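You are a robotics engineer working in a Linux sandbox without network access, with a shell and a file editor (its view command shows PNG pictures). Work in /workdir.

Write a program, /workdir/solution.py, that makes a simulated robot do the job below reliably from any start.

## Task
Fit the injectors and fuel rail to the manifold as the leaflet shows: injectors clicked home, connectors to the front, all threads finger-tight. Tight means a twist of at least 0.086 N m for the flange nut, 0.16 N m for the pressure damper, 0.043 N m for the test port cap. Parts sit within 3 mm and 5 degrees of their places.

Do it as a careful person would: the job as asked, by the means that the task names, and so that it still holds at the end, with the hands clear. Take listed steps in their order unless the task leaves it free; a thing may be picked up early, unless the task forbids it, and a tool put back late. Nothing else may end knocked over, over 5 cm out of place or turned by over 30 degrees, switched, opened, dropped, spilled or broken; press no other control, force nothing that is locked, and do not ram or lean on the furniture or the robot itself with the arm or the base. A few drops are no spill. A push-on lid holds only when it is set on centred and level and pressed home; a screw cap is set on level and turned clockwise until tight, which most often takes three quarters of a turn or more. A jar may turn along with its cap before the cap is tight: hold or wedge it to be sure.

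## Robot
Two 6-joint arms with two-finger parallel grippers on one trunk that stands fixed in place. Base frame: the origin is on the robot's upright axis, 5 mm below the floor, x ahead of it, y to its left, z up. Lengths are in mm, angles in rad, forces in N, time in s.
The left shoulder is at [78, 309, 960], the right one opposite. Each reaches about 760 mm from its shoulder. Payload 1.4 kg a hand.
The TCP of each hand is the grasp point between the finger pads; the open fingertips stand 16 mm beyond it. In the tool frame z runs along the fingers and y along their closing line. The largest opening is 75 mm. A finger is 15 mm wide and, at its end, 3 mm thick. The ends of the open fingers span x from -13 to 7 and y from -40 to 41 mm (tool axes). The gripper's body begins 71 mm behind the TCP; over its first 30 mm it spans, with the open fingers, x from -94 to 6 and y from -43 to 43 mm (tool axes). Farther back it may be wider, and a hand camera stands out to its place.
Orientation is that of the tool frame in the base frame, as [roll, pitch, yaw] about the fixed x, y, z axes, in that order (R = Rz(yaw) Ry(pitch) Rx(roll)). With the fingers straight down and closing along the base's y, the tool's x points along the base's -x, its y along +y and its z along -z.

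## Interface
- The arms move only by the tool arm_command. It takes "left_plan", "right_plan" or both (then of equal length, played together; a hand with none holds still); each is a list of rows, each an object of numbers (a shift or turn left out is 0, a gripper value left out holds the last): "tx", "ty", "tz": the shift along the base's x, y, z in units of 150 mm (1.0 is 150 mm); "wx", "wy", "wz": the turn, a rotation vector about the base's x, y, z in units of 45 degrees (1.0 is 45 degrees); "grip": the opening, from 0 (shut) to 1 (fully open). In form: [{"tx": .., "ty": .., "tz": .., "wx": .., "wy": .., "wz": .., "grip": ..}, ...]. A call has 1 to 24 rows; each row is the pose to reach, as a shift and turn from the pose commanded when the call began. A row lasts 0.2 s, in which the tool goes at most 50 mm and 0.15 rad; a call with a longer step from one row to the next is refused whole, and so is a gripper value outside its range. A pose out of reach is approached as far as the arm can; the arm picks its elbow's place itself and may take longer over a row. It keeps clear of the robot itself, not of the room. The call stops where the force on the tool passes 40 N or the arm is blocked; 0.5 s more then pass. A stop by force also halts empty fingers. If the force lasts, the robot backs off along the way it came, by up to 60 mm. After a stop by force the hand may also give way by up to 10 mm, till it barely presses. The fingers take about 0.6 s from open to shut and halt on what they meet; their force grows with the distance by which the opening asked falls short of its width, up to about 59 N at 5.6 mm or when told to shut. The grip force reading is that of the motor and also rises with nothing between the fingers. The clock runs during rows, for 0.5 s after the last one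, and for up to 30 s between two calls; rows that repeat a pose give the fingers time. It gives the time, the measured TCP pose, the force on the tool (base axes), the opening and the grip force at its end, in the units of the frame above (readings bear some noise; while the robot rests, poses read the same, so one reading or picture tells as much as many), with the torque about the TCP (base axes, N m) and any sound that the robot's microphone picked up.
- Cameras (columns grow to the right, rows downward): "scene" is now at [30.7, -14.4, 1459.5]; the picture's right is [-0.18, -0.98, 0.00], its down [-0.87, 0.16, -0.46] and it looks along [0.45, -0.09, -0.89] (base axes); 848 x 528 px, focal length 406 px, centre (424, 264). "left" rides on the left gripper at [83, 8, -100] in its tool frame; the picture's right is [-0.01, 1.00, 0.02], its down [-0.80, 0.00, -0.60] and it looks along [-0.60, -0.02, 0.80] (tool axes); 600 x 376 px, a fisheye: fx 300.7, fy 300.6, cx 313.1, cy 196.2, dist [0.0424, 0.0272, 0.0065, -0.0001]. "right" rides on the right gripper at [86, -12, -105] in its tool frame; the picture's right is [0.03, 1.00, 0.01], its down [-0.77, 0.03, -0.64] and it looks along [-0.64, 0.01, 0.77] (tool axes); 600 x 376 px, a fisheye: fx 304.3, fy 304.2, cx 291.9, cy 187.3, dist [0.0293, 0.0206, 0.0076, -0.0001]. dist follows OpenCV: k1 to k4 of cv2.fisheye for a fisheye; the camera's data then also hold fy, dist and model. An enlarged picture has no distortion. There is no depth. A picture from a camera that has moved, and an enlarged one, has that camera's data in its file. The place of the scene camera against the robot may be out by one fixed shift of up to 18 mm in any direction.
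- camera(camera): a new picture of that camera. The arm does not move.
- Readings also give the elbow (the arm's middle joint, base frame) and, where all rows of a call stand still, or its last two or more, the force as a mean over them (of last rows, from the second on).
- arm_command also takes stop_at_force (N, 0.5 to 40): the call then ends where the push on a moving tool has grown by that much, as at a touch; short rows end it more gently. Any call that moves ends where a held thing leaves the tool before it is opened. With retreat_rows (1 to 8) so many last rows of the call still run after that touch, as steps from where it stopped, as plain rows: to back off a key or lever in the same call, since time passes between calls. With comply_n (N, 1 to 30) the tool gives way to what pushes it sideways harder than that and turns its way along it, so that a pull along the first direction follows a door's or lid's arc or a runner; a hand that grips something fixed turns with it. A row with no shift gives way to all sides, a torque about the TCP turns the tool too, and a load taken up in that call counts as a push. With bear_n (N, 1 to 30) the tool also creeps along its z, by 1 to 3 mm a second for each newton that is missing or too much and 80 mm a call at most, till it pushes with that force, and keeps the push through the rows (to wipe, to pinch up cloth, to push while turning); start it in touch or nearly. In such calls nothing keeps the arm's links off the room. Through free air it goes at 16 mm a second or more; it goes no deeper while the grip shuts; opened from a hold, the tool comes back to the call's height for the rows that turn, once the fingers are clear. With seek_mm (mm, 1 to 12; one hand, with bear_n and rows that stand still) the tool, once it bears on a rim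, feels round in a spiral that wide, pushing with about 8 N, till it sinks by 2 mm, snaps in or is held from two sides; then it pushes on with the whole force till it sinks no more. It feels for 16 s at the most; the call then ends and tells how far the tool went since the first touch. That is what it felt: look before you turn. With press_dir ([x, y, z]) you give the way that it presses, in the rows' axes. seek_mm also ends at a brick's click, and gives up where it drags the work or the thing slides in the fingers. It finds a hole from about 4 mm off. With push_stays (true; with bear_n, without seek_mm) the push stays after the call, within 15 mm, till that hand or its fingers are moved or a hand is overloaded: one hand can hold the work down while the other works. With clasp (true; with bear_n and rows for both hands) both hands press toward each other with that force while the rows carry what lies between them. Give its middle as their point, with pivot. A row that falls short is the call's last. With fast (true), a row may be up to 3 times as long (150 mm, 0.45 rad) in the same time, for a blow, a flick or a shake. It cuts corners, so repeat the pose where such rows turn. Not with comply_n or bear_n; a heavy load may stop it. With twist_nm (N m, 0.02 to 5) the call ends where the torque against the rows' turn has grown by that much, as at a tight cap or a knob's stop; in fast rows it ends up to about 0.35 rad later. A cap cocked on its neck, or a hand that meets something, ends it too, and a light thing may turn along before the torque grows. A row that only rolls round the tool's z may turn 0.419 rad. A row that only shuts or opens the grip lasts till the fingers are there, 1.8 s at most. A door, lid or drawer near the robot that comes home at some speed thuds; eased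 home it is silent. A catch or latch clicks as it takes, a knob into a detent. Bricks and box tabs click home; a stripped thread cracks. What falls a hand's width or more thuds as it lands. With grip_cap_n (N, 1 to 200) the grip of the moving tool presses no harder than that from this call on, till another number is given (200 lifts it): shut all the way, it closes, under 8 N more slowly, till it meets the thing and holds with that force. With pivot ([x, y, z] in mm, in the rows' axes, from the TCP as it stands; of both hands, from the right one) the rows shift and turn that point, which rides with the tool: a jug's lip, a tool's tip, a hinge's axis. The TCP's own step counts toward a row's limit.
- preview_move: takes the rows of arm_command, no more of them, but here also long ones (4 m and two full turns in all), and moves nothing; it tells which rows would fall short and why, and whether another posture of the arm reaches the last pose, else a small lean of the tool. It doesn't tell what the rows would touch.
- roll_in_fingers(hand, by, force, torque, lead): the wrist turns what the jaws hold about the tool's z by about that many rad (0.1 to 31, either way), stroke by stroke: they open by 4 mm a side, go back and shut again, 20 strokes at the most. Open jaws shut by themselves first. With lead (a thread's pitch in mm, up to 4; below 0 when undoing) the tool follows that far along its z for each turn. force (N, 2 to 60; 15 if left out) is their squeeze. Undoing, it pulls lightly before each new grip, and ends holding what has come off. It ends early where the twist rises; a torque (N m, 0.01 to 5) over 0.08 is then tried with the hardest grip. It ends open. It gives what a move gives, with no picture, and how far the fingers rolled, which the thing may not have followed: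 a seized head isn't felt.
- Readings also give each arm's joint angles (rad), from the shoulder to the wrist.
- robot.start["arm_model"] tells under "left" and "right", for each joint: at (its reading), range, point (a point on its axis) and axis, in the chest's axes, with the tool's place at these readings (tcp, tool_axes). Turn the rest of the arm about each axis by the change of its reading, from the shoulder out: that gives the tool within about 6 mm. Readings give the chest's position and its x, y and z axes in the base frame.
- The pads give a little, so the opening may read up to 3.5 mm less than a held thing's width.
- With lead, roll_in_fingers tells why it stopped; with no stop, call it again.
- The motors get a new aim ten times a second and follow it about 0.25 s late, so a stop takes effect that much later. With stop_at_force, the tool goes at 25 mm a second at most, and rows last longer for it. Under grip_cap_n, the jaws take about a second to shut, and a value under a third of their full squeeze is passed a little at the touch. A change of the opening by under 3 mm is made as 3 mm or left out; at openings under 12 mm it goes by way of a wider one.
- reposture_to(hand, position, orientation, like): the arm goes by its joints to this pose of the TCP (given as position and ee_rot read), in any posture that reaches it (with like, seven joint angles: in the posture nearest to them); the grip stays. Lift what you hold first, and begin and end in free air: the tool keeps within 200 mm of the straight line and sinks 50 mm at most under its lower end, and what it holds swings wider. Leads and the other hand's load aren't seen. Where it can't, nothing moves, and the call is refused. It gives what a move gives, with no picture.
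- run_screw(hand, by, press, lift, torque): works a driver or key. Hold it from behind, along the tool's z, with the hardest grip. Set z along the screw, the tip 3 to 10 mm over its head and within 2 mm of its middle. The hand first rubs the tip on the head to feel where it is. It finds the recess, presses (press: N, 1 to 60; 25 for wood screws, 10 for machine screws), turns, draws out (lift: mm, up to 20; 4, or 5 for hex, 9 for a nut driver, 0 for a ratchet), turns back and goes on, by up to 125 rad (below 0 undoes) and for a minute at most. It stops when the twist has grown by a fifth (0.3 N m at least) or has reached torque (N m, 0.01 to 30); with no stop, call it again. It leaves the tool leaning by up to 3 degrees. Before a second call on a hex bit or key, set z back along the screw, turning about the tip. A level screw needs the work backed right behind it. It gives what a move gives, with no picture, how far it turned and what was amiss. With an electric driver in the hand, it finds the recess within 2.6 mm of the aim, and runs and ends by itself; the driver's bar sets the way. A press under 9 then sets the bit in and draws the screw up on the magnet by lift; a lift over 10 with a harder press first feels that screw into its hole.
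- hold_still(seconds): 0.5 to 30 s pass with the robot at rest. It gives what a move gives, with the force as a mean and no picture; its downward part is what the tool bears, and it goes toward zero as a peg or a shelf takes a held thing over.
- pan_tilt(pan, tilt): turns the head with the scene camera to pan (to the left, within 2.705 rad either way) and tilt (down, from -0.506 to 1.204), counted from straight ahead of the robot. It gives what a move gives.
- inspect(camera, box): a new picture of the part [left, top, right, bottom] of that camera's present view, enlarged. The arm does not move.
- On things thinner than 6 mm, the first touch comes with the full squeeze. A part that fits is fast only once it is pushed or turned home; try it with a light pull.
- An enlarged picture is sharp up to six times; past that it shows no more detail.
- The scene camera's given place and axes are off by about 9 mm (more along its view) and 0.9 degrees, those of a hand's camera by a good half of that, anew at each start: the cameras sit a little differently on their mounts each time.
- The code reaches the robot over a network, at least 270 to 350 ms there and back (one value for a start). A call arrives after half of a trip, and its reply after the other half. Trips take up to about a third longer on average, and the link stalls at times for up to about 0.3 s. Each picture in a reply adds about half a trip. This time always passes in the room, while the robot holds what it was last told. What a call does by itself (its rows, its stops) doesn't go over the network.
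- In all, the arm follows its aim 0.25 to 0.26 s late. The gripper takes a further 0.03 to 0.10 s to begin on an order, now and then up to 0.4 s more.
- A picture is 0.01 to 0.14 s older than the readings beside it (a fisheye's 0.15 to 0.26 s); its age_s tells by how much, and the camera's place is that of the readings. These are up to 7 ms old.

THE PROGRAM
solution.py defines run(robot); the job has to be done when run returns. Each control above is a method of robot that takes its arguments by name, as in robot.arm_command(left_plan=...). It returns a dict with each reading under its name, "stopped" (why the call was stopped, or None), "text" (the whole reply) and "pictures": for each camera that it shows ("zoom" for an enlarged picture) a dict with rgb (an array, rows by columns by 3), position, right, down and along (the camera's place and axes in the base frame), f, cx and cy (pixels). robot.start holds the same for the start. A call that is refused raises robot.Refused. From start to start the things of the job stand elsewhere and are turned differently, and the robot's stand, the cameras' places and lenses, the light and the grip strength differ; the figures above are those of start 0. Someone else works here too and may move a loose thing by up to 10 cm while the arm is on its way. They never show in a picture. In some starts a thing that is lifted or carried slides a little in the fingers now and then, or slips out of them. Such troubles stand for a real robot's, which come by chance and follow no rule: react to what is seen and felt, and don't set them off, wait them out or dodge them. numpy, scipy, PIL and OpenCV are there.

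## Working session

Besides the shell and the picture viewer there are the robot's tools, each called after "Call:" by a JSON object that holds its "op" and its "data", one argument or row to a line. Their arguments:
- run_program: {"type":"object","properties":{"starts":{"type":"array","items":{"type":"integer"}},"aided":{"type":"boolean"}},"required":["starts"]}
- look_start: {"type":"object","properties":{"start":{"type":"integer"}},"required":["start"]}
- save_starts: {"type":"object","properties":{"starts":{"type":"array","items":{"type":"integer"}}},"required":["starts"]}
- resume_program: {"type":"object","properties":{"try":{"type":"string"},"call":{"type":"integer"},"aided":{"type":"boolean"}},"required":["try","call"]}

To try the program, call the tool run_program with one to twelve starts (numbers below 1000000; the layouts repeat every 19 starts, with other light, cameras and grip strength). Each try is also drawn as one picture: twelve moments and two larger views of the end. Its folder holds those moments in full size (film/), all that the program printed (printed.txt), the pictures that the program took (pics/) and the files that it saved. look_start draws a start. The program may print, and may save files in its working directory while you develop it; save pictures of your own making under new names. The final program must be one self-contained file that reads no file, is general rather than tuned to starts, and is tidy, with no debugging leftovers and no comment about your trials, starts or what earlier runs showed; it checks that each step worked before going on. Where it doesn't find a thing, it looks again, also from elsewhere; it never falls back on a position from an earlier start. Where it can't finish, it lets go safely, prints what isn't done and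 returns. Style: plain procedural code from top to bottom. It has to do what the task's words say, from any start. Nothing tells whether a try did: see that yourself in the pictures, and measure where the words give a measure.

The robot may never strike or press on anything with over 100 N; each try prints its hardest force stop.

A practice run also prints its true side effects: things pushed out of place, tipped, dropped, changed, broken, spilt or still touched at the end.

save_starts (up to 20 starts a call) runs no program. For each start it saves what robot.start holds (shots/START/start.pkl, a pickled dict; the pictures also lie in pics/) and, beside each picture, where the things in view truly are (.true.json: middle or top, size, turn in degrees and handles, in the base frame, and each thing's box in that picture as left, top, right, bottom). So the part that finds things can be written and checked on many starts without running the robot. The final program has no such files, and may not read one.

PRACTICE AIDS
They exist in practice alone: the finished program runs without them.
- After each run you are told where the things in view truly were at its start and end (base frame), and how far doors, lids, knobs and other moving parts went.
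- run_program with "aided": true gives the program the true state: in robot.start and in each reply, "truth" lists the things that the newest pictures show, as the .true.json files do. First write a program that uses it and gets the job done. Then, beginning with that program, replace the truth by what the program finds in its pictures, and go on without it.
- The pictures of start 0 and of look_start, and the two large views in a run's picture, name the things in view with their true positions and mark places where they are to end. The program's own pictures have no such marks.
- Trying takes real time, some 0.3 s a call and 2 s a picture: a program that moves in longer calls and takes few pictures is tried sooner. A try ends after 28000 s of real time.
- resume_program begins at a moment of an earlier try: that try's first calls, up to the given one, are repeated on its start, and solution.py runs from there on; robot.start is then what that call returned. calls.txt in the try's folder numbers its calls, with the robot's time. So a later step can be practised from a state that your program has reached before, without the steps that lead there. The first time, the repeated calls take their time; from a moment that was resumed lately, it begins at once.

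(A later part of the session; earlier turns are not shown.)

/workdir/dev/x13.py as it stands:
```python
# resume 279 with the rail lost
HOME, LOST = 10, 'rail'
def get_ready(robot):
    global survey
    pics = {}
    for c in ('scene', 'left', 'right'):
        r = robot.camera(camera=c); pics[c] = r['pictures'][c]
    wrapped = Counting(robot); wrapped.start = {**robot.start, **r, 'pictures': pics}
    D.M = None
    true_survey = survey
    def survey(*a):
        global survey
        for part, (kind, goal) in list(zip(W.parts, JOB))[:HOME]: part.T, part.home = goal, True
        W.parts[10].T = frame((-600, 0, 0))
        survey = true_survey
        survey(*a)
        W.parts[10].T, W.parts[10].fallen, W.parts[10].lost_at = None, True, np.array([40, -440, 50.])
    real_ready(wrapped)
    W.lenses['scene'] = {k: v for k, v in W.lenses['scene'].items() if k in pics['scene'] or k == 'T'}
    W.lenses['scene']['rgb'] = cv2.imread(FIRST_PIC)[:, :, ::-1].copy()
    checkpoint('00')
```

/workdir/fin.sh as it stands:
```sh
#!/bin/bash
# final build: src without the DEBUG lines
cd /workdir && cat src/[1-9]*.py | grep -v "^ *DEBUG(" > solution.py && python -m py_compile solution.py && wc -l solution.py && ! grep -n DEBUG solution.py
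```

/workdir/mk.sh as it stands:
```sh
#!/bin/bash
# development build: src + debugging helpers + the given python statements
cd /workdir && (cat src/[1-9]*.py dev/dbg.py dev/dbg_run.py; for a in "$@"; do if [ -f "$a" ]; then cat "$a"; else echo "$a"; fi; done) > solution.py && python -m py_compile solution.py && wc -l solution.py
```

```bash
cd /workdir && ./mk.sh "DEADLINE=5000" "LAST=11" "FIRST_PIC='/workdir/runs/072_start279/pics/004_scene.png'" dev/x13.py; ls runs/072_start279/pics | head; tail -5 runs/072_start279/calls.txt | cut -c1-200; cat runs/072_start279/printed.txt | tail -20
```

```text
2383 solution.py
000_left.json
000_left.png
000_right.json
000_right.png
000_scene.json
000_scene.png
004_scene.json
004_scene.png
005_zoom.json
005_zoom.png
971 1835.8 s inspect
972 1837.8 s arm_command
973 1838.1 s camera
974 1838.8 s inspect
975 1842.5 s arm_command
Trouble: the seal does not sit right
Trouble: the arm was stopped on its way
Trouble: the rail is not between the fingers
Trouble: the arm was stopped on its way
Trouble: the rail is not between the fingers
Trouble: no rail is to be found
Trouble: no rail is to be found
Trouble: no rail is to be found
Trouble: no rail is to be found
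Trouble: no rail is to be found
Trouble: no rail is to be found
Giving up: a step went wrong too often
Not fitted: rail, nut, nut, cap, damper
```

Call:
{"op": "resume_program", "data": {
  "try": "072_start279",
  "call": 528,
  "aided": true
}}

```text
start 279: the program ran to its end; ended at 1251 s after 102 calls; force stops 0; side effects: none; picture: runs/073_start279/film.png
truly, at the start (base frame, mm): injector seal middle [544.0, 277.0, 754.0], turned -76.0 degrees; injector seal middle [335.0, 572.0, 754.0], turned 20.0 degrees; injector seal middle [513.0, -194.0, 754.0], turned -178.0 degrees; injector seal middle [498.0, 393.0, 754.0], turned -166.0 degrees; fuel rail middle [342.0, 86.0, 777.0], turned -87.0 degrees; rail spacer middle [497.0, -306.0, 761.0], turned -17.0 degrees; rail spacer middle [673.0, -174.0, 761.0], turned 76.0 degrees; orange injector middle [368.0, 344.0, 790.0], turned 28.0 degrees; orange injector middle [412.0, 337.0, 790.0], turned -169.0 degrees; orange injector middle [455.0, 338.0, 790.0], turned -151.0 degrees; orange injector middle [503.0, 341.0, 790.0], turned -165.0 degrees; flange nut middle [482.0, 447.0, 753.0], turned -52.0 degrees; flange nut middle [603.0, -59.0, 753.0], turned 68.0 degrees; pressure damper middle [410.0, -172.0, 767.0], turned -159.0 degrees; test port cap middle [345.0, -112.0, 756.0], turned -155.0 degrees
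truly, at the end (base frame, mm): injector seal middle [431.0, 40.0, 802.0], turned -66.0 degrees; injector seal middle [423.0, 216.0, 802.0], turned 148.0 degrees; injector seal middle [436.0, -47.0, 802.0], turned 21.0 degrees; injector seal middle [427.0, 128.0, 802.0], turned -6.0 degrees; fuel rail middle [448.0, 101.0, 871.0], turned -87.0 degrees; rail spacer middle [471.0, -2.0, 865.0], turned 17.0 degrees; rail spacer middle [463.0, 175.0, 865.0], turned 115.0 degrees; orange injector middle [414.0, 216.0, 825.0], turned -88.0 degrees; orange injector middle [419.0, 128.0, 825.0], turned -85.0 degrees; orange injector middle [423.0, 40.0, 825.0], turned -87.0 degrees; orange injector middle [427.0, -48.0, 825.0], turned -87.0 degrees; flange nut middle [482.0, 447.0, 753.0], turned -52.0 degrees; flange nut middle [603.0, -59.0, 753.0], turned 68.0 degrees; pressure damper middle [410.0, -172.0, 767.0], turned -159.0 degrees; test port cap middle [345.0, -112.0, 756.0], turned -155.0 degrees; leaflet middle [740.0, 123.0, 881.0], turned -90.0 degrees
[99] RESULT home 11 real 969 cpu 34 robot 1249.0 troubles 0
```

```bash
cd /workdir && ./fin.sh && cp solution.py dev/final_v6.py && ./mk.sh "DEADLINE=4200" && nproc
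```

```text
2180 solution.py
2360 solution.py
2
```

Call:
{"op": "run_program", "data": {
  "starts": [278,31,50,69,88,164,183,284],
  "aided": true
}}

```text
start 278: the program ran to its end; ended at 2202 s after 1239 calls; force stops 0; side effects: none; picture: runs/074_start278/film.png
truly, at the start (base frame, mm): injector seal middle [483.0, 380.0, 741.0], turned 178.0 degrees; injector seal middle [415.0, 367.0, 741.0], turned -6.0 degrees; injector seal middle [650.0, 465.0, 741.0], turned 132.0 degrees; injector seal middle [402.0, -267.0, 741.0], turned -73.0 degrees; fuel rail middle [429.0, 67.0, 763.0], turned -88.0 degrees; rail spacer middle [449.0, -183.0, 747.0], turned -21.0 degrees; rail spacer middle [557.0, -279.0, 747.0], turned 9.0 degrees; orange injector middle [453.0, 315.0, 777.0], turned -158.0 degrees; orange injector middle [500.0, 317.0, 777.0], turned -170.0 degrees; orange injector middle [544.0, 318.0, 777.0], turned -152.0 degrees; orange injector middle [592.0, 321.0, 777.0], turned -166.0 degrees; flange nut middle [503.0, 482.0, 740.0], turned -72.0 degrees; flange nut middle [510.0, -300.0, 740.0], turned 160.0 degrees; pressure damper middle [650.0, -54.0, 754.0], turned -97.0 degrees
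truly, at the end (base frame, mm): injector seal middle [513.0, 108.0, 789.0], turned 137.0 degrees; injector seal middle [517.0, 21.0, 789.0], turned -65.0 degrees; injector seal middle [511.0, 196.0, 789.0], turned 106.0 degrees; injector seal middle [521.0, -68.0, 789.0], turned -105.0 degrees; fuel rail middle [534.0, 80.0, 858.0], turned -88.0 degrees; rail spacer middle [551.0, 154.0, 851.0], turned 10.0 degrees; orange injector middle [505.0, 108.0, 812.0], turned -88.0 degrees; orange injector middle [509.0, 20.0, 812.0], turned -88.0 degrees; orange injector middle [512.0, -68.0, 812.0], turned -87.0 degrees; orange injector middle [502.0, 196.0, 812.0], turned -87.0 degrees; flange nut middle [550.0, 154.0, 875.0], turned -43.0 degrees; flange nut middle [557.0, -22.0, 875.0], turned -109.0 degrees; pressure damper middle [372.0, -140.0, 754.0], turned 64.0 degrees; test port cap middle [510.0, 194.0, 881.0], turned 152.0 degrees
[1239] RESULT home 14 real 2490 cpu 239 robot 2201.1 troubles 10

start 31: the program ran to its end; ended at 2013 s after 1089 calls; force stops 0; side effects: none; picture: runs/074_start31/film.png
truly, at the start (base frame, mm): injector seal middle [483.0, 380.0, 741.0], turned 178.0 degrees; injector seal middle [415.0, 367.0, 741.0], turned -6.0 degrees; injector seal middle [650.0, 465.0, 741.0], turned 132.0 degrees; injector seal middle [402.0, -267.0, 741.0], turned -73.0 degrees; fuel rail middle [429.0, 67.0, 763.0], turned -88.0 degrees; rail spacer middle [449.0, -183.0, 747.0], turned -21.0 degrees; rail spacer middle [557.0, -279.0, 747.0], turned 9.0 degrees; orange injector middle [453.0, 315.0, 777.0], turned -158.0 degrees; orange injector middle [500.0, 317.0, 777.0], turned -170.0 degrees; orange injector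 middle [544.0, 318.0, 777.0], turned -152.0 degrees; orange injector middle [592.0, 321.0, 777.0], turned -166.0 degrees; flange nut middle [503.0, 482.0, 740.0], turned -72.0 degrees; flange nut middle [510.0, -300.0, 740.0], turned 160.0 degrees
truly, at the end (base frame, mm): injector seal middle [513.0, 108.0, 789.0], turned 138.0 degrees; injector seal middle [517.0, 20.0, 789.0], turned -62.0 degrees; injector seal middle [510.0, 197.0, 789.0], turned 102.0 degrees; injector seal middle [521.0, -68.0, 789.0], turned -94.0 degrees; fuel rail middle [534.0, 80.0, 858.0], turned -88.0 degrees; rail spacer middle [550.0, 153.0, 851.0], turned 10.0 degrees; orange injector middle [502.0, 196.0, 812.0], turned -87.0 degrees; orange injector middle [512.0, -68.0, 812.0], turned -87.0 degrees; orange injector middle [509.0, 21.0, 812.0], turned -90.0 degrees; orange injector middle [505.0, 108.0, 812.0], turned -87.0 degrees; flange nut middle [550.0, 154.0, 875.0], turned -42.0 degrees; flange nut middle [557.0, -22.0, 875.0], turned -51.0 degrees; pressure damper middle [520.0, -72.0, 892.0], turned -89.0 degrees; test port cap middle [510.0, 194.0, 881.0], turned 104.0 degrees
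[1089] RESULT home 15 real 2256 cpu 159 robot 2012.2 troubles 1

start 50: the program ran to its end; ended at 2335 s after 1243 calls; force stops 0; side effects: none; picture: runs/074_start50/film.png
truly, at the start (base frame, mm): injector seal middle [483.0, 380.0, 741.0], turned 178.0 degrees; injector seal middle [415.0, 367.0, 741.0], turned -6.0 degrees; injector seal middle [650.0, 465.0, 741.0], turned 132.0 degrees; injector seal middle [402.0, -267.0, 741.0], turned -73.0 degrees; fuel rail middle [429.0, 67.0, 763.0], turned -88.0 degrees; rail spacer middle [449.0, -183.0, 747.0], turned -21.0 degrees; rail spacer middle [557.0, -279.0, 747.0], turned 9.0 degrees; orange injector middle [453.0, 315.0, 777.0], turned -158.0 degrees; orange injector middle [500.0, 317.0, 777.0], turned -170.0 degrees; orange injector middle [544.0, 318.0, 777.0], turned -152.0 degrees; orange injector middle [592.0, 321.0, 777.0], turned -166.0 degrees; flange nut middle [503.0, 482.0, 740.0], turned -72.0 degrees; flange nut middle [510.0, -300.0, 740.0], turned 160.0 degrees; pressure damper middle [650.0, -54.0, 754.0], turned -97.0 degrees
truly, at the end (base frame, mm): injector seal middle [514.0, 109.0, 789.0], turned 97.0 degrees; injector seal middle [517.0, 20.0, 789.0], turned -71.0 degrees; injector seal middle [510.0, 196.0, 789.0], turned 101.0 degrees; injector seal middle [521.0, -67.0, 789.0], turned -102.0 degrees; fuel rail middle [534.0, 80.0, 858.0], turned -88.0 degrees; rail spacer middle [550.0, 153.0, 851.0], turned 10.0 degrees; orange injector middle [502.0, 196.0, 812.0], turned -86.0 degrees; orange injector middle [505.0, 108.0, 812.0], turned -85.0 degrees; orange injector middle [509.0, 20.0, 812.0], turned -86.0 degrees; orange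 injector middle [512.0, -67.0, 812.0], turned -90.0 degrees; flange nut middle [550.0, 154.0, 875.0], turned -40.0 degrees; flange nut middle [557.0, -22.0, 875.0], turned -52.0 degrees; pressure damper middle [520.0, -72.0, 892.0], turned -88.0 degrees; test port cap middle [510.0, 194.0, 881.0], turned -129.0 degrees
[1243] RESULT home 15 real 2575 cpu 204 robot 2334.5 troubles 2

start 69: the program ran to its end; ended at 2476 s after 1302 calls; force stops 0; side effects: none; picture: runs/074_start69/film.png
truly, at the start (base frame, mm): injector seal middle [483.0, 380.0, 741.0], turned 178.0 degrees; injector seal middle [415.0, 367.0, 741.0], turned -6.0 degrees; injector seal middle [650.0, 465.0, 741.0], turned 132.0 degrees; injector seal middle [402.0, -267.0, 741.0], turned -73.0 degrees; fuel rail middle [429.0, 67.0, 763.0], turned -88.0 degrees; rail spacer middle [449.0, -183.0, 747.0], turned -21.0 degrees; rail spacer middle [557.0, -279.0, 747.0], turned 9.0 degrees; orange injector middle [453.0, 315.0, 777.0], turned -158.0 degrees; orange injector middle [500.0, 317.0, 777.0], turned -170.0 degrees; orange injector middle [544.0, 318.0, 777.0], turned -152.0 degrees; orange injector middle [592.0, 321.0, 777.0], turned -166.0 degrees; flange nut middle [503.0, 482.0, 740.0], turned -72.0 degrees; flange nut middle [510.0, -300.0, 740.0], turned 160.0 degrees; pressure damper middle [650.0, -54.0, 754.0], turned -97.0 degrees
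truly, at the end (base frame, mm): injector seal middle [514.0, 108.0, 789.0], turned 98.0 degrees; injector seal middle [517.0, 20.0, 789.0], turned -66.0 degrees; injector seal middle [511.0, 196.0, 789.0], turned 103.0 degrees; injector seal middle [520.0, -67.0, 789.0], turned -105.0 degrees; fuel rail middle [534.0, 81.0, 858.0], turned -88.0 degrees; rail spacer middle [551.0, 153.0, 851.0], turned 10.0 degrees; orange injector middle [502.0, 196.0, 812.0], turned -88.0 degrees; orange injector middle [509.0, 20.0, 812.0], turned -88.0 degrees; orange injector middle [505.0, 108.0, 812.0], turned -88.0 degrees; orange injector middle [512.0, -68.0, 812.0], turned -87.0 degrees; flange nut middle [550.0, 154.0, 875.0], turned 24.0 degrees; flange nut middle [557.0, -22.0, 875.0], turned -50.0 degrees; pressure damper middle [520.0, -72.0, 892.0], turned -79.0 degrees; test port cap middle [510.0, 194.0, 881.0], turned -118.0 degrees
[1302] RESULT home 15 real 2781 cpu 307 robot 2475.0 troubles 5

start 88: the program ran to its end; ended at 2191 s after 1291 calls; force stops 0; side effects: none; picture: runs/074_start88/film.png
truly, at the start (base frame, mm): injector seal middle [483.0, 380.0, 741.0], turned 178.0 degrees; injector seal middle [415.0, 367.0, 741.0], turned -6.0 degrees; injector seal middle [650.0, 465.0, 741.0], turned 132.0 degrees; injector seal middle [402.0, -267.0, 741.0], turned -73.0 degrees; fuel rail middle [429.0, 67.0, 763.0], turned -88.0 degrees; rail spacer middle [449.0, -183.0, 747.0], turned -21.0 degrees; rail spacer middle [557.0, -279.0, 747.0], turned 9.0 degrees; orange injector middle [453.0, 315.0, 777.0], turned -158.0 degrees; orange injector middle [500.0, 317.0, 777.0], turned -170.0 degrees; orange injector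 middle [544.0, 318.0, 777.0], turned -152.0 degrees; orange injector middle [592.0, 321.0, 777.0], turned -166.0 degrees; flange nut middle [503.0, 482.0, 740.0], turned -72.0 degrees; flange nut middle [510.0, -300.0, 740.0], turned 160.0 degrees; pressure damper middle [650.0, -54.0, 754.0], turned -97.0 degrees
truly, at the end (base frame, mm): injector seal middle [514.0, 108.0, 789.0], turned -12.0 degrees; injector seal middle [517.0, 21.0, 789.0], turned -65.0 degrees; injector seal middle [511.0, 196.0, 789.0], turned 104.0 degrees; injector seal middle [521.0, -67.0, 789.0], turned -100.0 degrees; fuel rail middle [534.0, 81.0, 858.0], turned -88.0 degrees; rail spacer middle [550.0, 153.0, 851.0], turned 10.0 degrees; orange injector middle [502.0, 196.0, 812.0], turned -85.0 degrees; orange injector middle [509.0, 20.0, 812.0], turned -86.0 degrees; orange injector middle [512.0, -68.0, 812.0], turned -87.0 degrees; orange injector middle [505.0, 108.0, 812.0], turned -88.0 degrees; flange nut middle [550.0, 154.0, 875.0], turned -39.0 degrees; flange nut middle [557.0, -22.0, 875.0], turned -107.0 degrees; pressure damper middle [520.0, -72.0, 892.0], turned -50.0 degrees; test port cap middle [510.0, 194.0, 881.0], turned 144.0 degrees
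[1291] RESULT home 15 real 2541 cpu 224 robot 2190.5 troubles 2

start 164: the program ran to its end; ended at 2324 s after 1250 calls; force stops 0; side effects: none; picture: runs/074_start164/film.png
truly, at the start (base frame, mm): injector seal middle [483.0, 380.0, 741.0], turned 178.0 degrees; injector seal middle [415.0, 367.0, 741.0], turned -6.0 degrees; injector seal middle [650.0, 465.0, 741.0], turned 132.0 degrees; injector seal middle [402.0, -267.0, 741.0], turned -73.0 degrees; fuel rail middle [429.0, 67.0, 763.0], turned -88.0 degrees; rail spacer middle [449.0, -183.0, 747.0], turned -21.0 degrees; rail spacer middle [557.0, -279.0, 747.0], turned 9.0 degrees; orange injector middle [453.0, 315.0, 777.0], turned -158.0 degrees; orange injector middle [500.0, 317.0, 777.0], turned -170.0 degrees; orange injector middle [544.0, 318.0, 777.0], turned -152.0 degrees; orange injector middle [592.0, 321.0, 777.0], turned -166.0 degrees; flange nut middle [503.0, 482.0, 740.0], turned -72.0 degrees; flange nut middle [510.0, -300.0, 740.0], turned 160.0 degrees
truly, at the end (base frame, mm): injector seal middle [514.0, 109.0, 789.0], turned 138.0 degrees; injector seal middle [517.0, 21.0, 789.0], turned -66.0 degrees; injector seal middle [511.0, 196.0, 789.0], turned 102.0 degrees; injector seal middle [521.0, -68.0, 789.0], turned -94.0 degrees; fuel rail middle [534.0, 80.0, 858.0], turned -88.0 degrees; orange injector middle [502.0, 196.0, 812.0], turned -88.0 degrees; orange injector middle [505.0, 108.0, 812.0], turned -86.0 degrees; orange injector middle [512.0, -68.0, 812.0], turned -87.0 degrees; orange injector middle [509.0, 20.0, 812.0], turned -88.0 degrees; flange nut middle [550.0, 154.0, 875.0], turned -35.0 degrees; flange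 nut middle [557.0, -22.0, 875.0], turned -51.0 degrees; pressure damper middle [520.0, -72.0, 892.0], turned -52.0 degrees; test port cap middle [510.0, 194.0, 881.0], turned 141.0 degrees
[1250] RESULT home 15 real 2645 cpu 218 robot 2323.4 troubles 3

start 183: the program ran to its end; ended at 2467 s after 1320 calls; force stops 0; side effects: none; picture: runs/074_start183/film.png
truly, at the start (base frame, mm): injector seal middle [483.0, 380.0, 741.0], turned 178.0 degrees; injector seal middle [415.0, 367.0, 741.0], turned -6.0 degrees; injector seal middle [650.0, 465.0, 741.0], turned 132.0 degrees; injector seal middle [402.0, -267.0, 741.0], turned -73.0 degrees; fuel rail middle [429.0, 67.0, 763.0], turned -88.0 degrees; rail spacer middle [449.0, -183.0, 747.0], turned -21.0 degrees; rail spacer middle [557.0, -279.0, 747.0], turned 9.0 degrees; orange injector middle [453.0, 315.0, 777.0], turned -158.0 degrees; orange injector middle [500.0, 317.0, 777.0], turned -170.0 degrees; orange injector middle [544.0, 318.0, 777.0], turned -152.0 degrees; orange injector middle [592.0, 321.0, 777.0], turned -166.0 degrees; flange nut middle [503.0, 482.0, 740.0], turned -72.0 degrees; flange nut middle [510.0, -300.0, 740.0], turned 160.0 degrees; pressure damper middle [650.0, -54.0, 754.0], turned -97.0 degrees
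truly, at the end (base frame, mm): injector seal middle [513.0, 109.0, 789.0], turned 138.0 degrees; injector seal middle [517.0, 20.0, 789.0], turned -66.0 degrees; injector seal middle [510.0, 196.0, 789.0], turned 105.0 degrees; injector seal middle [521.0, -67.0, 789.0], turned -103.0 degrees; fuel rail middle [534.0, 80.0, 858.0], turned -88.0 degrees; rail spacer middle [550.0, 153.0, 851.0], turned 10.0 degrees; orange injector middle [502.0, 196.0, 812.0], turned -86.0 degrees; orange injector middle [509.0, 20.0, 812.0], turned -88.0 degrees; orange injector middle [512.0, -68.0, 812.0], turned -88.0 degrees; orange injector middle [505.0, 108.0, 812.0], turned -88.0 degrees; flange nut middle [550.0, 154.0, 875.0], turned -39.0 degrees; flange nut middle [557.0, -22.0, 875.0], turned -110.0 degrees; pressure damper middle [520.0, -72.0, 892.0], turned 52.0 degrees; test port cap middle [510.0, 194.0, 881.0], turned 100.0 degrees
[1320] RESULT home 15 real 2732 cpu 215 robot 2466.1 troubles 2

start 284: the program ran to its end; ended at 2299 s after 1223 calls; force stops 1, the hardest at 63 N; side effects: none; picture: runs/074_start284/film.png
truly, at the start (base frame, mm): injector seal middle [390.0, -327.0, 736.0], turned 155.0 degrees; injector seal middle [389.0, 183.0, 736.0], turned -23.0 degrees; injector seal middle [716.0, -499.0, 736.0], turned 113.0 degrees; injector seal middle [498.0, 179.0, 736.0], turned 81.0 degrees; fuel rail middle [441.0, -137.0, 759.0], turned -89.0 degrees; rail spacer middle [379.0, -185.0, 743.0], turned -95.0 degrees; rail spacer middle [430.0, -444.0, 743.0], turned -68.0 degrees; orange injector middle [426.0, 104.0, 742.0], turned -179.0 degrees; orange injector middle [518.0, 112.0, 772.0], turned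 -171.0 degrees; orange injector middle [562.0, 112.0, 772.0], turned -153.0 degrees; orange injector middle [610.0, 114.0, 772.0], turned -167.0 degrees; flange nut middle [484.0, 243.0, 736.0], turned 23.0 degrees; flange nut middle [697.0, 261.0, 736.0], turned -33.0 degrees; pressure damper middle [681.0, -170.0, 749.0], turned -99.0 degrees; test port cap middle [478.0, -400.0, 738.0], turned -95.0 degrees
truly, at the end (base frame, mm): injector seal middle [529.0, -185.0, 784.0], turned -134.0 degrees; injector seal middle [526.0, -9.0, 784.0], turned -111.0 degrees; injector seal middle [530.0, -273.0, 784.0], turned 143.0 degrees; injector seal middle [527.0, -97.0, 784.0], turned 61.0 degrees; fuel rail middle [546.0, -125.0, 854.0], turned -89.0 degrees; rail spacer middle [567.0, -229.0, 847.0], turned -38.0 degrees; orange injector middle [522.0, -273.0, 807.0], turned -90.0 degrees; orange injector middle [519.0, -97.0, 807.0], turned -89.0 degrees; orange injector middle [517.0, -9.0, 807.0], turned -89.0 degrees; orange injector middle [520.0, -185.0, 807.0], turned -90.0 degrees; flange nut middle [564.0, -52.0, 870.0], turned 68.0 degrees; flange nut middle [567.0, -228.0, 870.0], turned -11.0 degrees; pressure damper middle [530.0, -277.0, 887.0], turned -50.0 degrees; test port cap middle [525.0, -11.0, 876.0], turned -35.0 degrees
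[1223] RESULT home 15 real 2568 cpu 237 robot 2298.1 troubles 4
```

```bash
cd /workdir; for s in 278 31 50 69 88 164 183 284; do echo == $s; grep -i "trouble" runs/074_start$s/log.txt | cut -c1-150; done; cat lg.sh tr.sh
```

```text
== 278
Trouble: the hand was stopped short of the cap
[262] TROUBLE the hand was stopped short of the cap ['fetch_early:2058', 'bring:1993', 'take_hold:1756', 'back_off:1748']
Trouble: the arm was stopped on its way
[1051] TROUBLE the arm was stopped on its way ['overview:1176', 'park:881', 'swing_to:870']
Trouble: the damper is no longer where it was
[1172] TROUBLE the damper is no longer where it was ['fit_part:2040', 'bring:1990', 'look_again:1661', 'lose:1644']
Trouble: the damper is no longer where it was
[1181] TROUBLE the damper is no longer where it was ['fit_part:2040', 'bring:1990', 'look_again:1661', 'lose:1644']
Trouble: the damper is no longer where it was
[1190] TROUBLE the damper is no longer where it was ['fit_part:2040', 'bring:1990', 'look_again:1661', 'lose:1644']
Trouble: the damper is no longer where it was
[1199] TROUBLE the damper is no longer where it was ['fit_part:2040', 'bring:1990', 'look_again:1661', 'lose:1644']
Trouble: the damper is no longer where it was
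[1208] TROUBLE the damper is no longer where it was ['fit_part:2040', 'bring:1990', 'look_again:1661', 'lose:1644']
Trouble: the damper is no longer where it was
[1217] TROUBLE the damper is no longer where it was ['fit_part:2040', 'bring:1990', 'look_again:1661', 'lose:1644']
Trouble: the damper is no longer where it was
[1226] TROUBLE the damper is no longer where it was ['fit_part:2040', 'bring:1990', 'look_again:1661', 'lose:1644']
Trouble: the damper is no longer where it was
[1235] TROUBLE the damper is no longer where it was ['fit_part:2040', 'bring:1990', 'look_again:1661', 'lose:1644']
[1239] RESULT home 14 real 2490 cpu 239 robot 2201.1 troubles 10
== 31
Trouble: the hand was stopped short of the cap
[245] TROUBLE the hand was stopped short of the cap ['fetch_early:2058', 'bring:1993', 'take_hold:1756', 'back_off:1748']
[1089] RESULT home 15 real 2256 cpu 159 robot 2012.2 troubles 1
== 50
Trouble: the nut did not stay where it was put
[837] TROUBLE the nut did not stay where it was put ['fit_part:2044', 'let_go:1903', 'look_over:1918', 'lose:1644']
Trouble: no nut is to be found
[938] TROUBLE no nut is to be found ['fit_part:2036']
[1243] RESULT home 15 real 2575 cpu 204 robot 2334.5 troubles 2
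== 69
Trouble: the injector is not between the fingers
[277] TROUBLE the injector is not between the fingers ['fetch_early:2058', 'bring:1995', 'nudge:1953', 'lift:1776', 'check_grip:1671', 'lose:1644']
Trouble: the arm was stopped on its way
[290] TROUBLE the arm was stopped on its way ['fetch_early:2058', 'bring:1995', 'nudge:1956', 'travel:887', 'swing_to:870']
Trouble: the injector is not between the fingers
[290] TROUBLE the injector is not between the fingers ['check_grip:1671', 'lose:1644']
Trouble: the fingers did not get a proper hold of the nut
[812] TROUBLE the fingers did not get a proper hold of the nut ['fit_part:2040', 'bring:1993', 'take_hold:1761', 'back_off:1748']
Trouble: the nut is no longer where it was
[815] TROUBLE the nut is no longer where it was ['fit_part:2040', 'bring:1990', 'look_again:1661', 'lose:1644']
[1302] RESULT home 15 real 2781 cpu 307 robot 2475.0 troubles 5
== 88
Trouble: the hand was stopped short of the cap
[253] TROUBLE the hand was stopped short of the cap ['fetch_early:2058', 'bring:1993', 'take_hold:1756', 'back_off:1748']
Trouble: the hand was stopped short of the injector
[389] TROUBLE the hand was stopped short of the injector ['fetch_early:2058', 'bring:1993', 'take_hold:1756', 'back_off:1748']
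[1291] RESULT home 15 real 2541 cpu 224 robot 2190.5 troubles 2
== 164
Trouble: the seal does not sit right
[147] TROUBLE the seal does not sit right ['fit_part:2046']
Trouble: the seal does not sit right
[167] TROUBLE the seal does not sit right ['fit_part:2046']
Trouble: the injector could not be lined up
[350] TROUBLE the injector could not be lined up ['fetch_early:2058', 'bring:1995', 'nudge:1957', 'line_up:1824']
[1250] RESULT home 15 real 2645 cpu 218 robot 2323.4 troubles 3
== 183
Trouble: the fingers did not get a proper hold of the cap
[254] TROUBLE the fingers did not get a proper hold of the cap ['fetch_early:2058', 'bring:1993', 'take_hold:1761', 'back_off:1748']
Trouble: the cap is not between the fingers
[1122] TROUBLE the cap is not between the fingers ['fit_part:2040', 'bring:1997', 'set_down:1870', 'lift:1776', 'check_grip:1671', 'lose:1644']
[1320] RESULT home 15 real 2732 cpu 215 robot 2466.1 troubles 2
== 284
Trouble: the seal does not sit right
[108] TROUBLE the seal does not sit right ['fit_part:2046']
Trouble: the seal does not sit right
[131] TROUBLE the seal does not sit right ['fit_part:2046']
Trouble: the arm was stopped on its way
[806] TROUBLE the arm was stopped on its way ['fit_part:2040', 'bring:1997', 'set_down:1873', 'travel:887', 'swing_to:870']
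Trouble: the nut is not between the fingers
[806] TROUBLE the nut is not between the fingers ['check_grip:1671', 'lose:1644']
[1223] RESULT home 15 real 2568 cpu 237 robot 2298.1 troubles 4
#!/bin/bash
# lg.sh run from to [grep -v pattern]
awk -v a=$2 -v b=$3 '{ if (match($0,/\[[0-9]+\]/)) n=substr($0,RSTART+1,RLENGTH-2)+0; if (n>=a && n<=b) print }' runs/$1/log.txt | grep -v "stops so far" | grep -Ev "${4:-zzzz}" | sed -E 's/ +/ /g; s/\[ /[/g; s/ \]/]/g; s/ tq \[[^]]*\]//; s/; the commanded pose is now the measured one//; s/([0-9]\.[0-9])[0-9]+([] ])/\1\2/g' | cut -c1-190
#!/bin/bash
# tr.sh RUNPREFIX : troubles of each start
for d in runs/$1*; do n=${d##*start}; echo "== $n (layout $((n % 19))) $(grep RESULT $d/log.txt | cut -d' ' -f3-6)"; grep -E "TROUBLE|FAILED|Giving|XDROP|NUDGE" $d/log.txt | sed -E "s/TROUBLE (the )?//; s/'//g; s/:[0-9]+//g; s/\[(fit_part|fetch_early), /[/; s/ \[.*(check_grip, )?lose\]//; s/ +/ /g" | uniq -f1 -c | sed -E 's/^ +1 //; s/^ +//' | cut -c1-120; done
```

```bash
cd /workdir && ./lg.sh 074_start278 1165 1192 | head -70; echo; grep -n -i "damper" runs/074_start278/log.txt | head -30 | cut -c1-200
```

```text
[1165] text: right hand out of reach, approached as far as the arm can: row 1 (row 1: joint 3, 4 at its end (1 is at the shoulder); short by 35.0 mm and 0.0 rad)
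[1166] PLAN damper [-151.3 -198.5 -2.0] -> [0. -136. 137.9] right cost 1.8 width 51 tilts 36 36 az 82 80 final real 2401
[1167] text: right hand out of reach, approached as far as the arm can: row 1 (row 1: joint 3, 4 at its end (1 is at the shoulder); short by 37.0 mm and 0.1 rad)
[1168] text: right hand out of reach, approached as far as the arm can: row 1 (row 1: joint 3, 4 at its end (1 is at the shoulder); short by 37.0 mm and 0.1 rad)
[1169] text: right hand out of reach, approached as far as the arm can: row 1 (row 1: joint 3, 4 at its end (1 is at the shoulder); short by 36.0 mm and 0.1 rad)
 [1171] learn q=0.0 n=0 |x|=0.0 [0. 0. 0. 0. 0. 0.] sd [4.0 5.2 3.8] REJECTED
 [1171] learn q=0.0 n=0 |x|=0.0 [0. 0. 0. 0. 0. 0.] sd [9.3 7.0 9.] REJECTED
 [1172] locate damper o164 q=0.0 n=0 [0. 0. 2.1 -0. 0. 0.] [-151.3 -198.5 0.0]
Trouble: the damper is no longer where it was
[1172] TROUBLE the damper is no longer where it was ['fit_part:2040', 'bring:1990', 'look_again:1661', 'lose:1644']
[1173] text: right hand out of reach, approached as far as the arm can: row 1 (row 1: joint 3, 4 at its end (1 is at the shoulder); short by 34.0 mm and 0.0 rad)
[1174] text: right hand out of reach, approached as far as the arm can: row 1 (row 1: joint 3, 4 at its end (1 is at the shoulder); short by 35.0 mm and 0.0 rad)
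[1175] text: right hand out of reach, approached as far as the arm can: row 1 (row 1: joint 3, 4 at its end (1 is at the shoulder); short by 35.0 mm and 0.0 rad)
 [1176] identify damper o165 score=0.7 q=0.7 share=1.0 [-151.5 -199.3 -0.0] axis [0. -0. 1.]
[1176] PLAN damper [-151.5 -199.3 -0.0] -> [0. -136. 137.9] right cost 1.8 width 51 tilts 36 36 az -29 80 final real 2412
[1177] text: right hand out of reach, approached as far as the arm can: row 1 (row 1: joint 3, 4 at its end (1 is at the shoulder); short by 36.0 mm and 0.0 rad)
[1178] text: right hand out of reach, approached as far as the arm can: row 1 (row 1: joint 3, 4 at its end (1 is at the shoulder); short by 36.0 mm and 0.0 rad)
[1179] text: right hand out of reach, approached as far as the arm can: row 1 (row 1: joint 3, 4 at its end (1 is at the shoulder); short by 36.0 mm and 0.0 rad)
 [1180] learn q=0.0 n=0 |x|=0.0 [0. 0. 0. 0. 0. 0.] sd [4.0 5.2 3.8] REJECTED
 [1180] learn q=0.0 n=0 |x|=0.0 [0. 0. 0. 0. 0. 0.] sd [9.3 7.0 8.9] REJECTED
 [1181] locate damper o166 q=0.0 n=0 [0. -0. 0.0 0. -0. 0.] [-151.5 -199.3 0.]
Trouble: the damper is no longer where it was
[1181] TROUBLE the damper is no longer where it was ['fit_part:2040', 'bring:1990', 'look_again:1661', 'lose:1644']
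[1182] text: right hand out of reach, approached as far as the arm can: row 1 (row 1: joint 3, 4 at its end (1 is at the shoulder); short by 33.0 mm and 0.0 rad)
[1183] text: right hand out of reach, approached as far as the arm can: row 1 (row 1: joint 3, 4 at its end (1 is at the shoulder); short by 35.0 mm and 0.0 rad)
[1184] text: right hand out of reach, approached as far as the arm can: row 1 (row 1: joint 3, 4 at its end (1 is at the shoulder); short by 35.0 mm and 0.0 rad)
 [1185] identify damper o167 score=0.7 q=0.7 share=1.0 [-151.5 -199.3 -0.0] axis [0. -0. 1.]
[1185] PLAN damper [-151.5 -199.3 -0.0] -> [0. -136. 137.9] right cost 1.9 width 51 tilts 36 36 az -58 80 final real 2423
[1186] text: right hand out of reach, approached as far as the arm can: row 1 (row 1: joint 3, 4 at its end (1 is at the shoulder); short by 36.0 mm and 0.0 rad)
[1187] text: right hand out of reach, approached as far as the arm can: row 1 (row 1: joint 3, 4 at its end (1 is at the shoulder); short by 37.0 mm and 0.0 rad)
[1188] text: right hand out of reach, approached as far as the arm can: row 1 (row 1: joint 3, 4 at its end (1 is at the shoulder); short by 37.0 mm and 0.0 rad)
 [1189] learn q=0.0 n=0 |x|=0.0 [0. 0. 0. 0. 0. 0.] sd [4.0 5.2 3.8] REJECTED
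 [1189] learn q=0.0 n=0 |x|=0.0 [0. 0. 0. 0. 0. 0.] sd [9.3 7.0 8.9] REJECTED
 [1190] locate damper o168 q=0.0 n=0 [0. 0. 0.0 -0. -0. -0.] [-151.5 -199.3 0.]
Trouble: the damper is no longer where it was
[1190] TROUBLE the damper is no longer where it was ['fit_part:2040', 'bring:1990', 'look_again:1661', 'lose:1644']
[1191] text: right hand out of reach, approached as far as the arm can: row 1 (row 1: joint 3, 4 at its end (1 is at the shoulder); short by 34.0 mm and 0.0 rad)
[1192] text: right hand out of reach, approached as far as the arm can: row 1 (row 1: joint 3, 4 at its end (1 is at the shoulder); short by 35.0 mm and 0.0 rad)

19:  [76] identify damper o19 score=0.54 q=0.57 share=1.00 [ 130.99 -121.8    -0.1 ] axis [-0.  0.  1.]
38:[76] damper [ 130.99 -121.8    -0.1 ] 0 yaw 3 TRUE [ 130.04 -123.44] foot 0 yaw -99
176:  [413] identify damper o70 score=0.60 q=0.62 share=1.00 [ 132.91 -141.86   -1.93] axis [0. 0. 1.]
182:  [427] identify damper o73 score=0.45 q=0.48 share=1.00 [ 140.28 -177.71   19.8 ] axis [ 0.08 -0.99 -0.13]
190:  [450] identify damper o77 score=0.50 q=0.52 share=1.00 [ 139.81 -158.12   15.51] axis [ 0.11 -0.99  0.07]
203:[472] PLAN damper [ 139.81 -158.12   15.51] -> [ -50. -320.    0.] right cost 8.32 width 44 tilts 48 44 az -262 -90 RELAY real 977
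204:  [476] locate damper o83 q=0.59 n=680 [-3.09 -0.28  0.94  0.95  2.4   5.12] [ 136.73 -158.41   16.45]
205:[476] PLAN damper [ 136.73 -158.41   16.45] -> [-148.05 -200.16    1.24] right cost 8.22 width 45 tilts 53 39 az -265 -70 SHIFT real 999
206:  [479] locate damper o84 q=0.63 n=672 [ 0.19 -0.58  0.37 -0.2  -0.39 -0.29] [ 136.91 -158.99   16.82]
207:  [484] locate damper o85 q=0.46 n=603 [ 0.23  1.62  0.98 -1.15  2.07 -0.66] [ 137.15 -157.38   17.8 ]
211:  [502] identify damper o86 score=0.69 q=0.70 share=1.00 [-151.39 -198.57   -2.07] axis [0. 0. 1.]
518:[1166] PLAN damper [-151.39 -198.57   -2.07] -> [   0.  -136.   137.9] right cost 1.85 width 51 tilts 36 36 az 82 80 final real 2401
524:  [1172] locate damper o164 q=0.00 n=0 [ 0.    0.    2.12 -0.    0.    0.  ] [-151.39 -198.57    0.04]
525:Trouble: the damper is no longer where it was
526:[1172] TROUBLE the damper is no longer where it was ['fit_part:2040', 'bring:1990', 'look_again:1661', 'lose:1644']
530:  [1176] identify damper o165 score=0.71 q=0.72 share=1.00 [-151.5  -199.36   -0.08] axis [ 0. -0.  1.]
531:[1176] PLAN damper [-151.5  -199.36   -0.08] -> [   0.  -136.   137.9] right cost 1.87 width 51 tilts 36 36 az -29 80 final real 2412
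537:  [1181] locate damper o166 q=0.00 n=0 [ 0.   -0.    0.09  0.   -0.    0.  ] [-151.5  -199.36    0.  ]
538:Trouble: the damper is no longer where it was
539:[1181] TROUBLE the damper is no longer where it was ['fit_part:2040', 'bring:1990', 'look_again:1661', 'lose:1644']
543:  [1185] identify damper o167 score=0.72 q=0.73 share=1.00 [-151.52 -199.37   -0.08] axis [ 0. -0.  1.]
544:[1185] PLAN damper [-151.52 -199.37   -0.08] -> [   0.  -136.   137.9] right cost 1.91 width 51 tilts 36 36 az -58 80 final real 2423
550:  [1190] locate damper o168 q=0.00 n=0 [ 0.    0.    0.08 -0.   -0.   -0.  ] [-151.52 -199.37    0.  ]
551:Trouble: the damper is no longer where it was
552:[1190] TROUBLE the damper is no longer where it was ['fit_part:2040', 'bring:1990', 'look_again:1661', 'lose:1644']
556:  [1194] identify damper o169 score=0.71 q=0.73 share=1.00 [-151.51 -199.36   -0.08] axis [ 0. -0.  1.]
557:[1194] PLAN damper [-151.51 -199.36   -0.08] -> [   0.  -136.   137.9] right cost 2.09 width 51 tilts 36 36 az -249 80 final real 2433
563:  [1199] locate damper o170 q=0.00 n=0 [ 0.    0.    0.09 -0.   -0.   -0.  ] [-151.51 -199.36    0.  ]
564:Trouble: the damper is no longer where it was
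565:[1199] TROUBLE the damper is no longer where it was ['fit_part:2040', 'bring:1990', 'look_again:1661', 'lose:1644']
```

```bash
cd /workdir && ./lg.sh 074_start284 796 810 | head -50; echo; ./lg.sh 074_start278 1048 1053
```

```text
 [798] locate nut o128 q=0.6 n=442 [-0.1 -2.4 1.1 0.1 0.1 0.0] [176.4 398.4 -0.3]
[803] shut, planned [176.6 400.8 8.] pad [176.8 398.4 9.6] F [-0.7 -0.3 0.2] w 12.2 g 34.6
[806] stopped: stopped in row 23 (left hand): the held thing left the tool
Trouble: the arm was stopped on its way
[806] TROUBLE the arm was stopped on its way ['fit_part:2040', 'bring:1997', 'set_down:1873', 'travel:887', 'swing_to:870']
Trouble: the nut is not between the fingers
[806] TROUBLE the nut is not between the fingers ['check_grip:1671', 'lose:1644']

[1050] CHECKPOINT 13 real 2092
[1051] stopped: stopped in row 22 (right hand): the arm was blocked
Trouble: the arm was stopped on its way
[1051] TROUBLE the arm was stopped on its way ['overview:1176', 'park:881', 'swing_to:870']
[1052] text: right hand out of reach, approached as far as the arm can: row 1 (row 1: joint 3, 4 at its end (1 is at the shoulder); short by 34.0 mm and 0.0 rad)
[1053] text: right hand out of reach, approached as far as the arm can: row 1 (row 1: joint 3, 4 at its end (1 is at the shoulder); short by 35.0 mm and 0.0 rad)
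```

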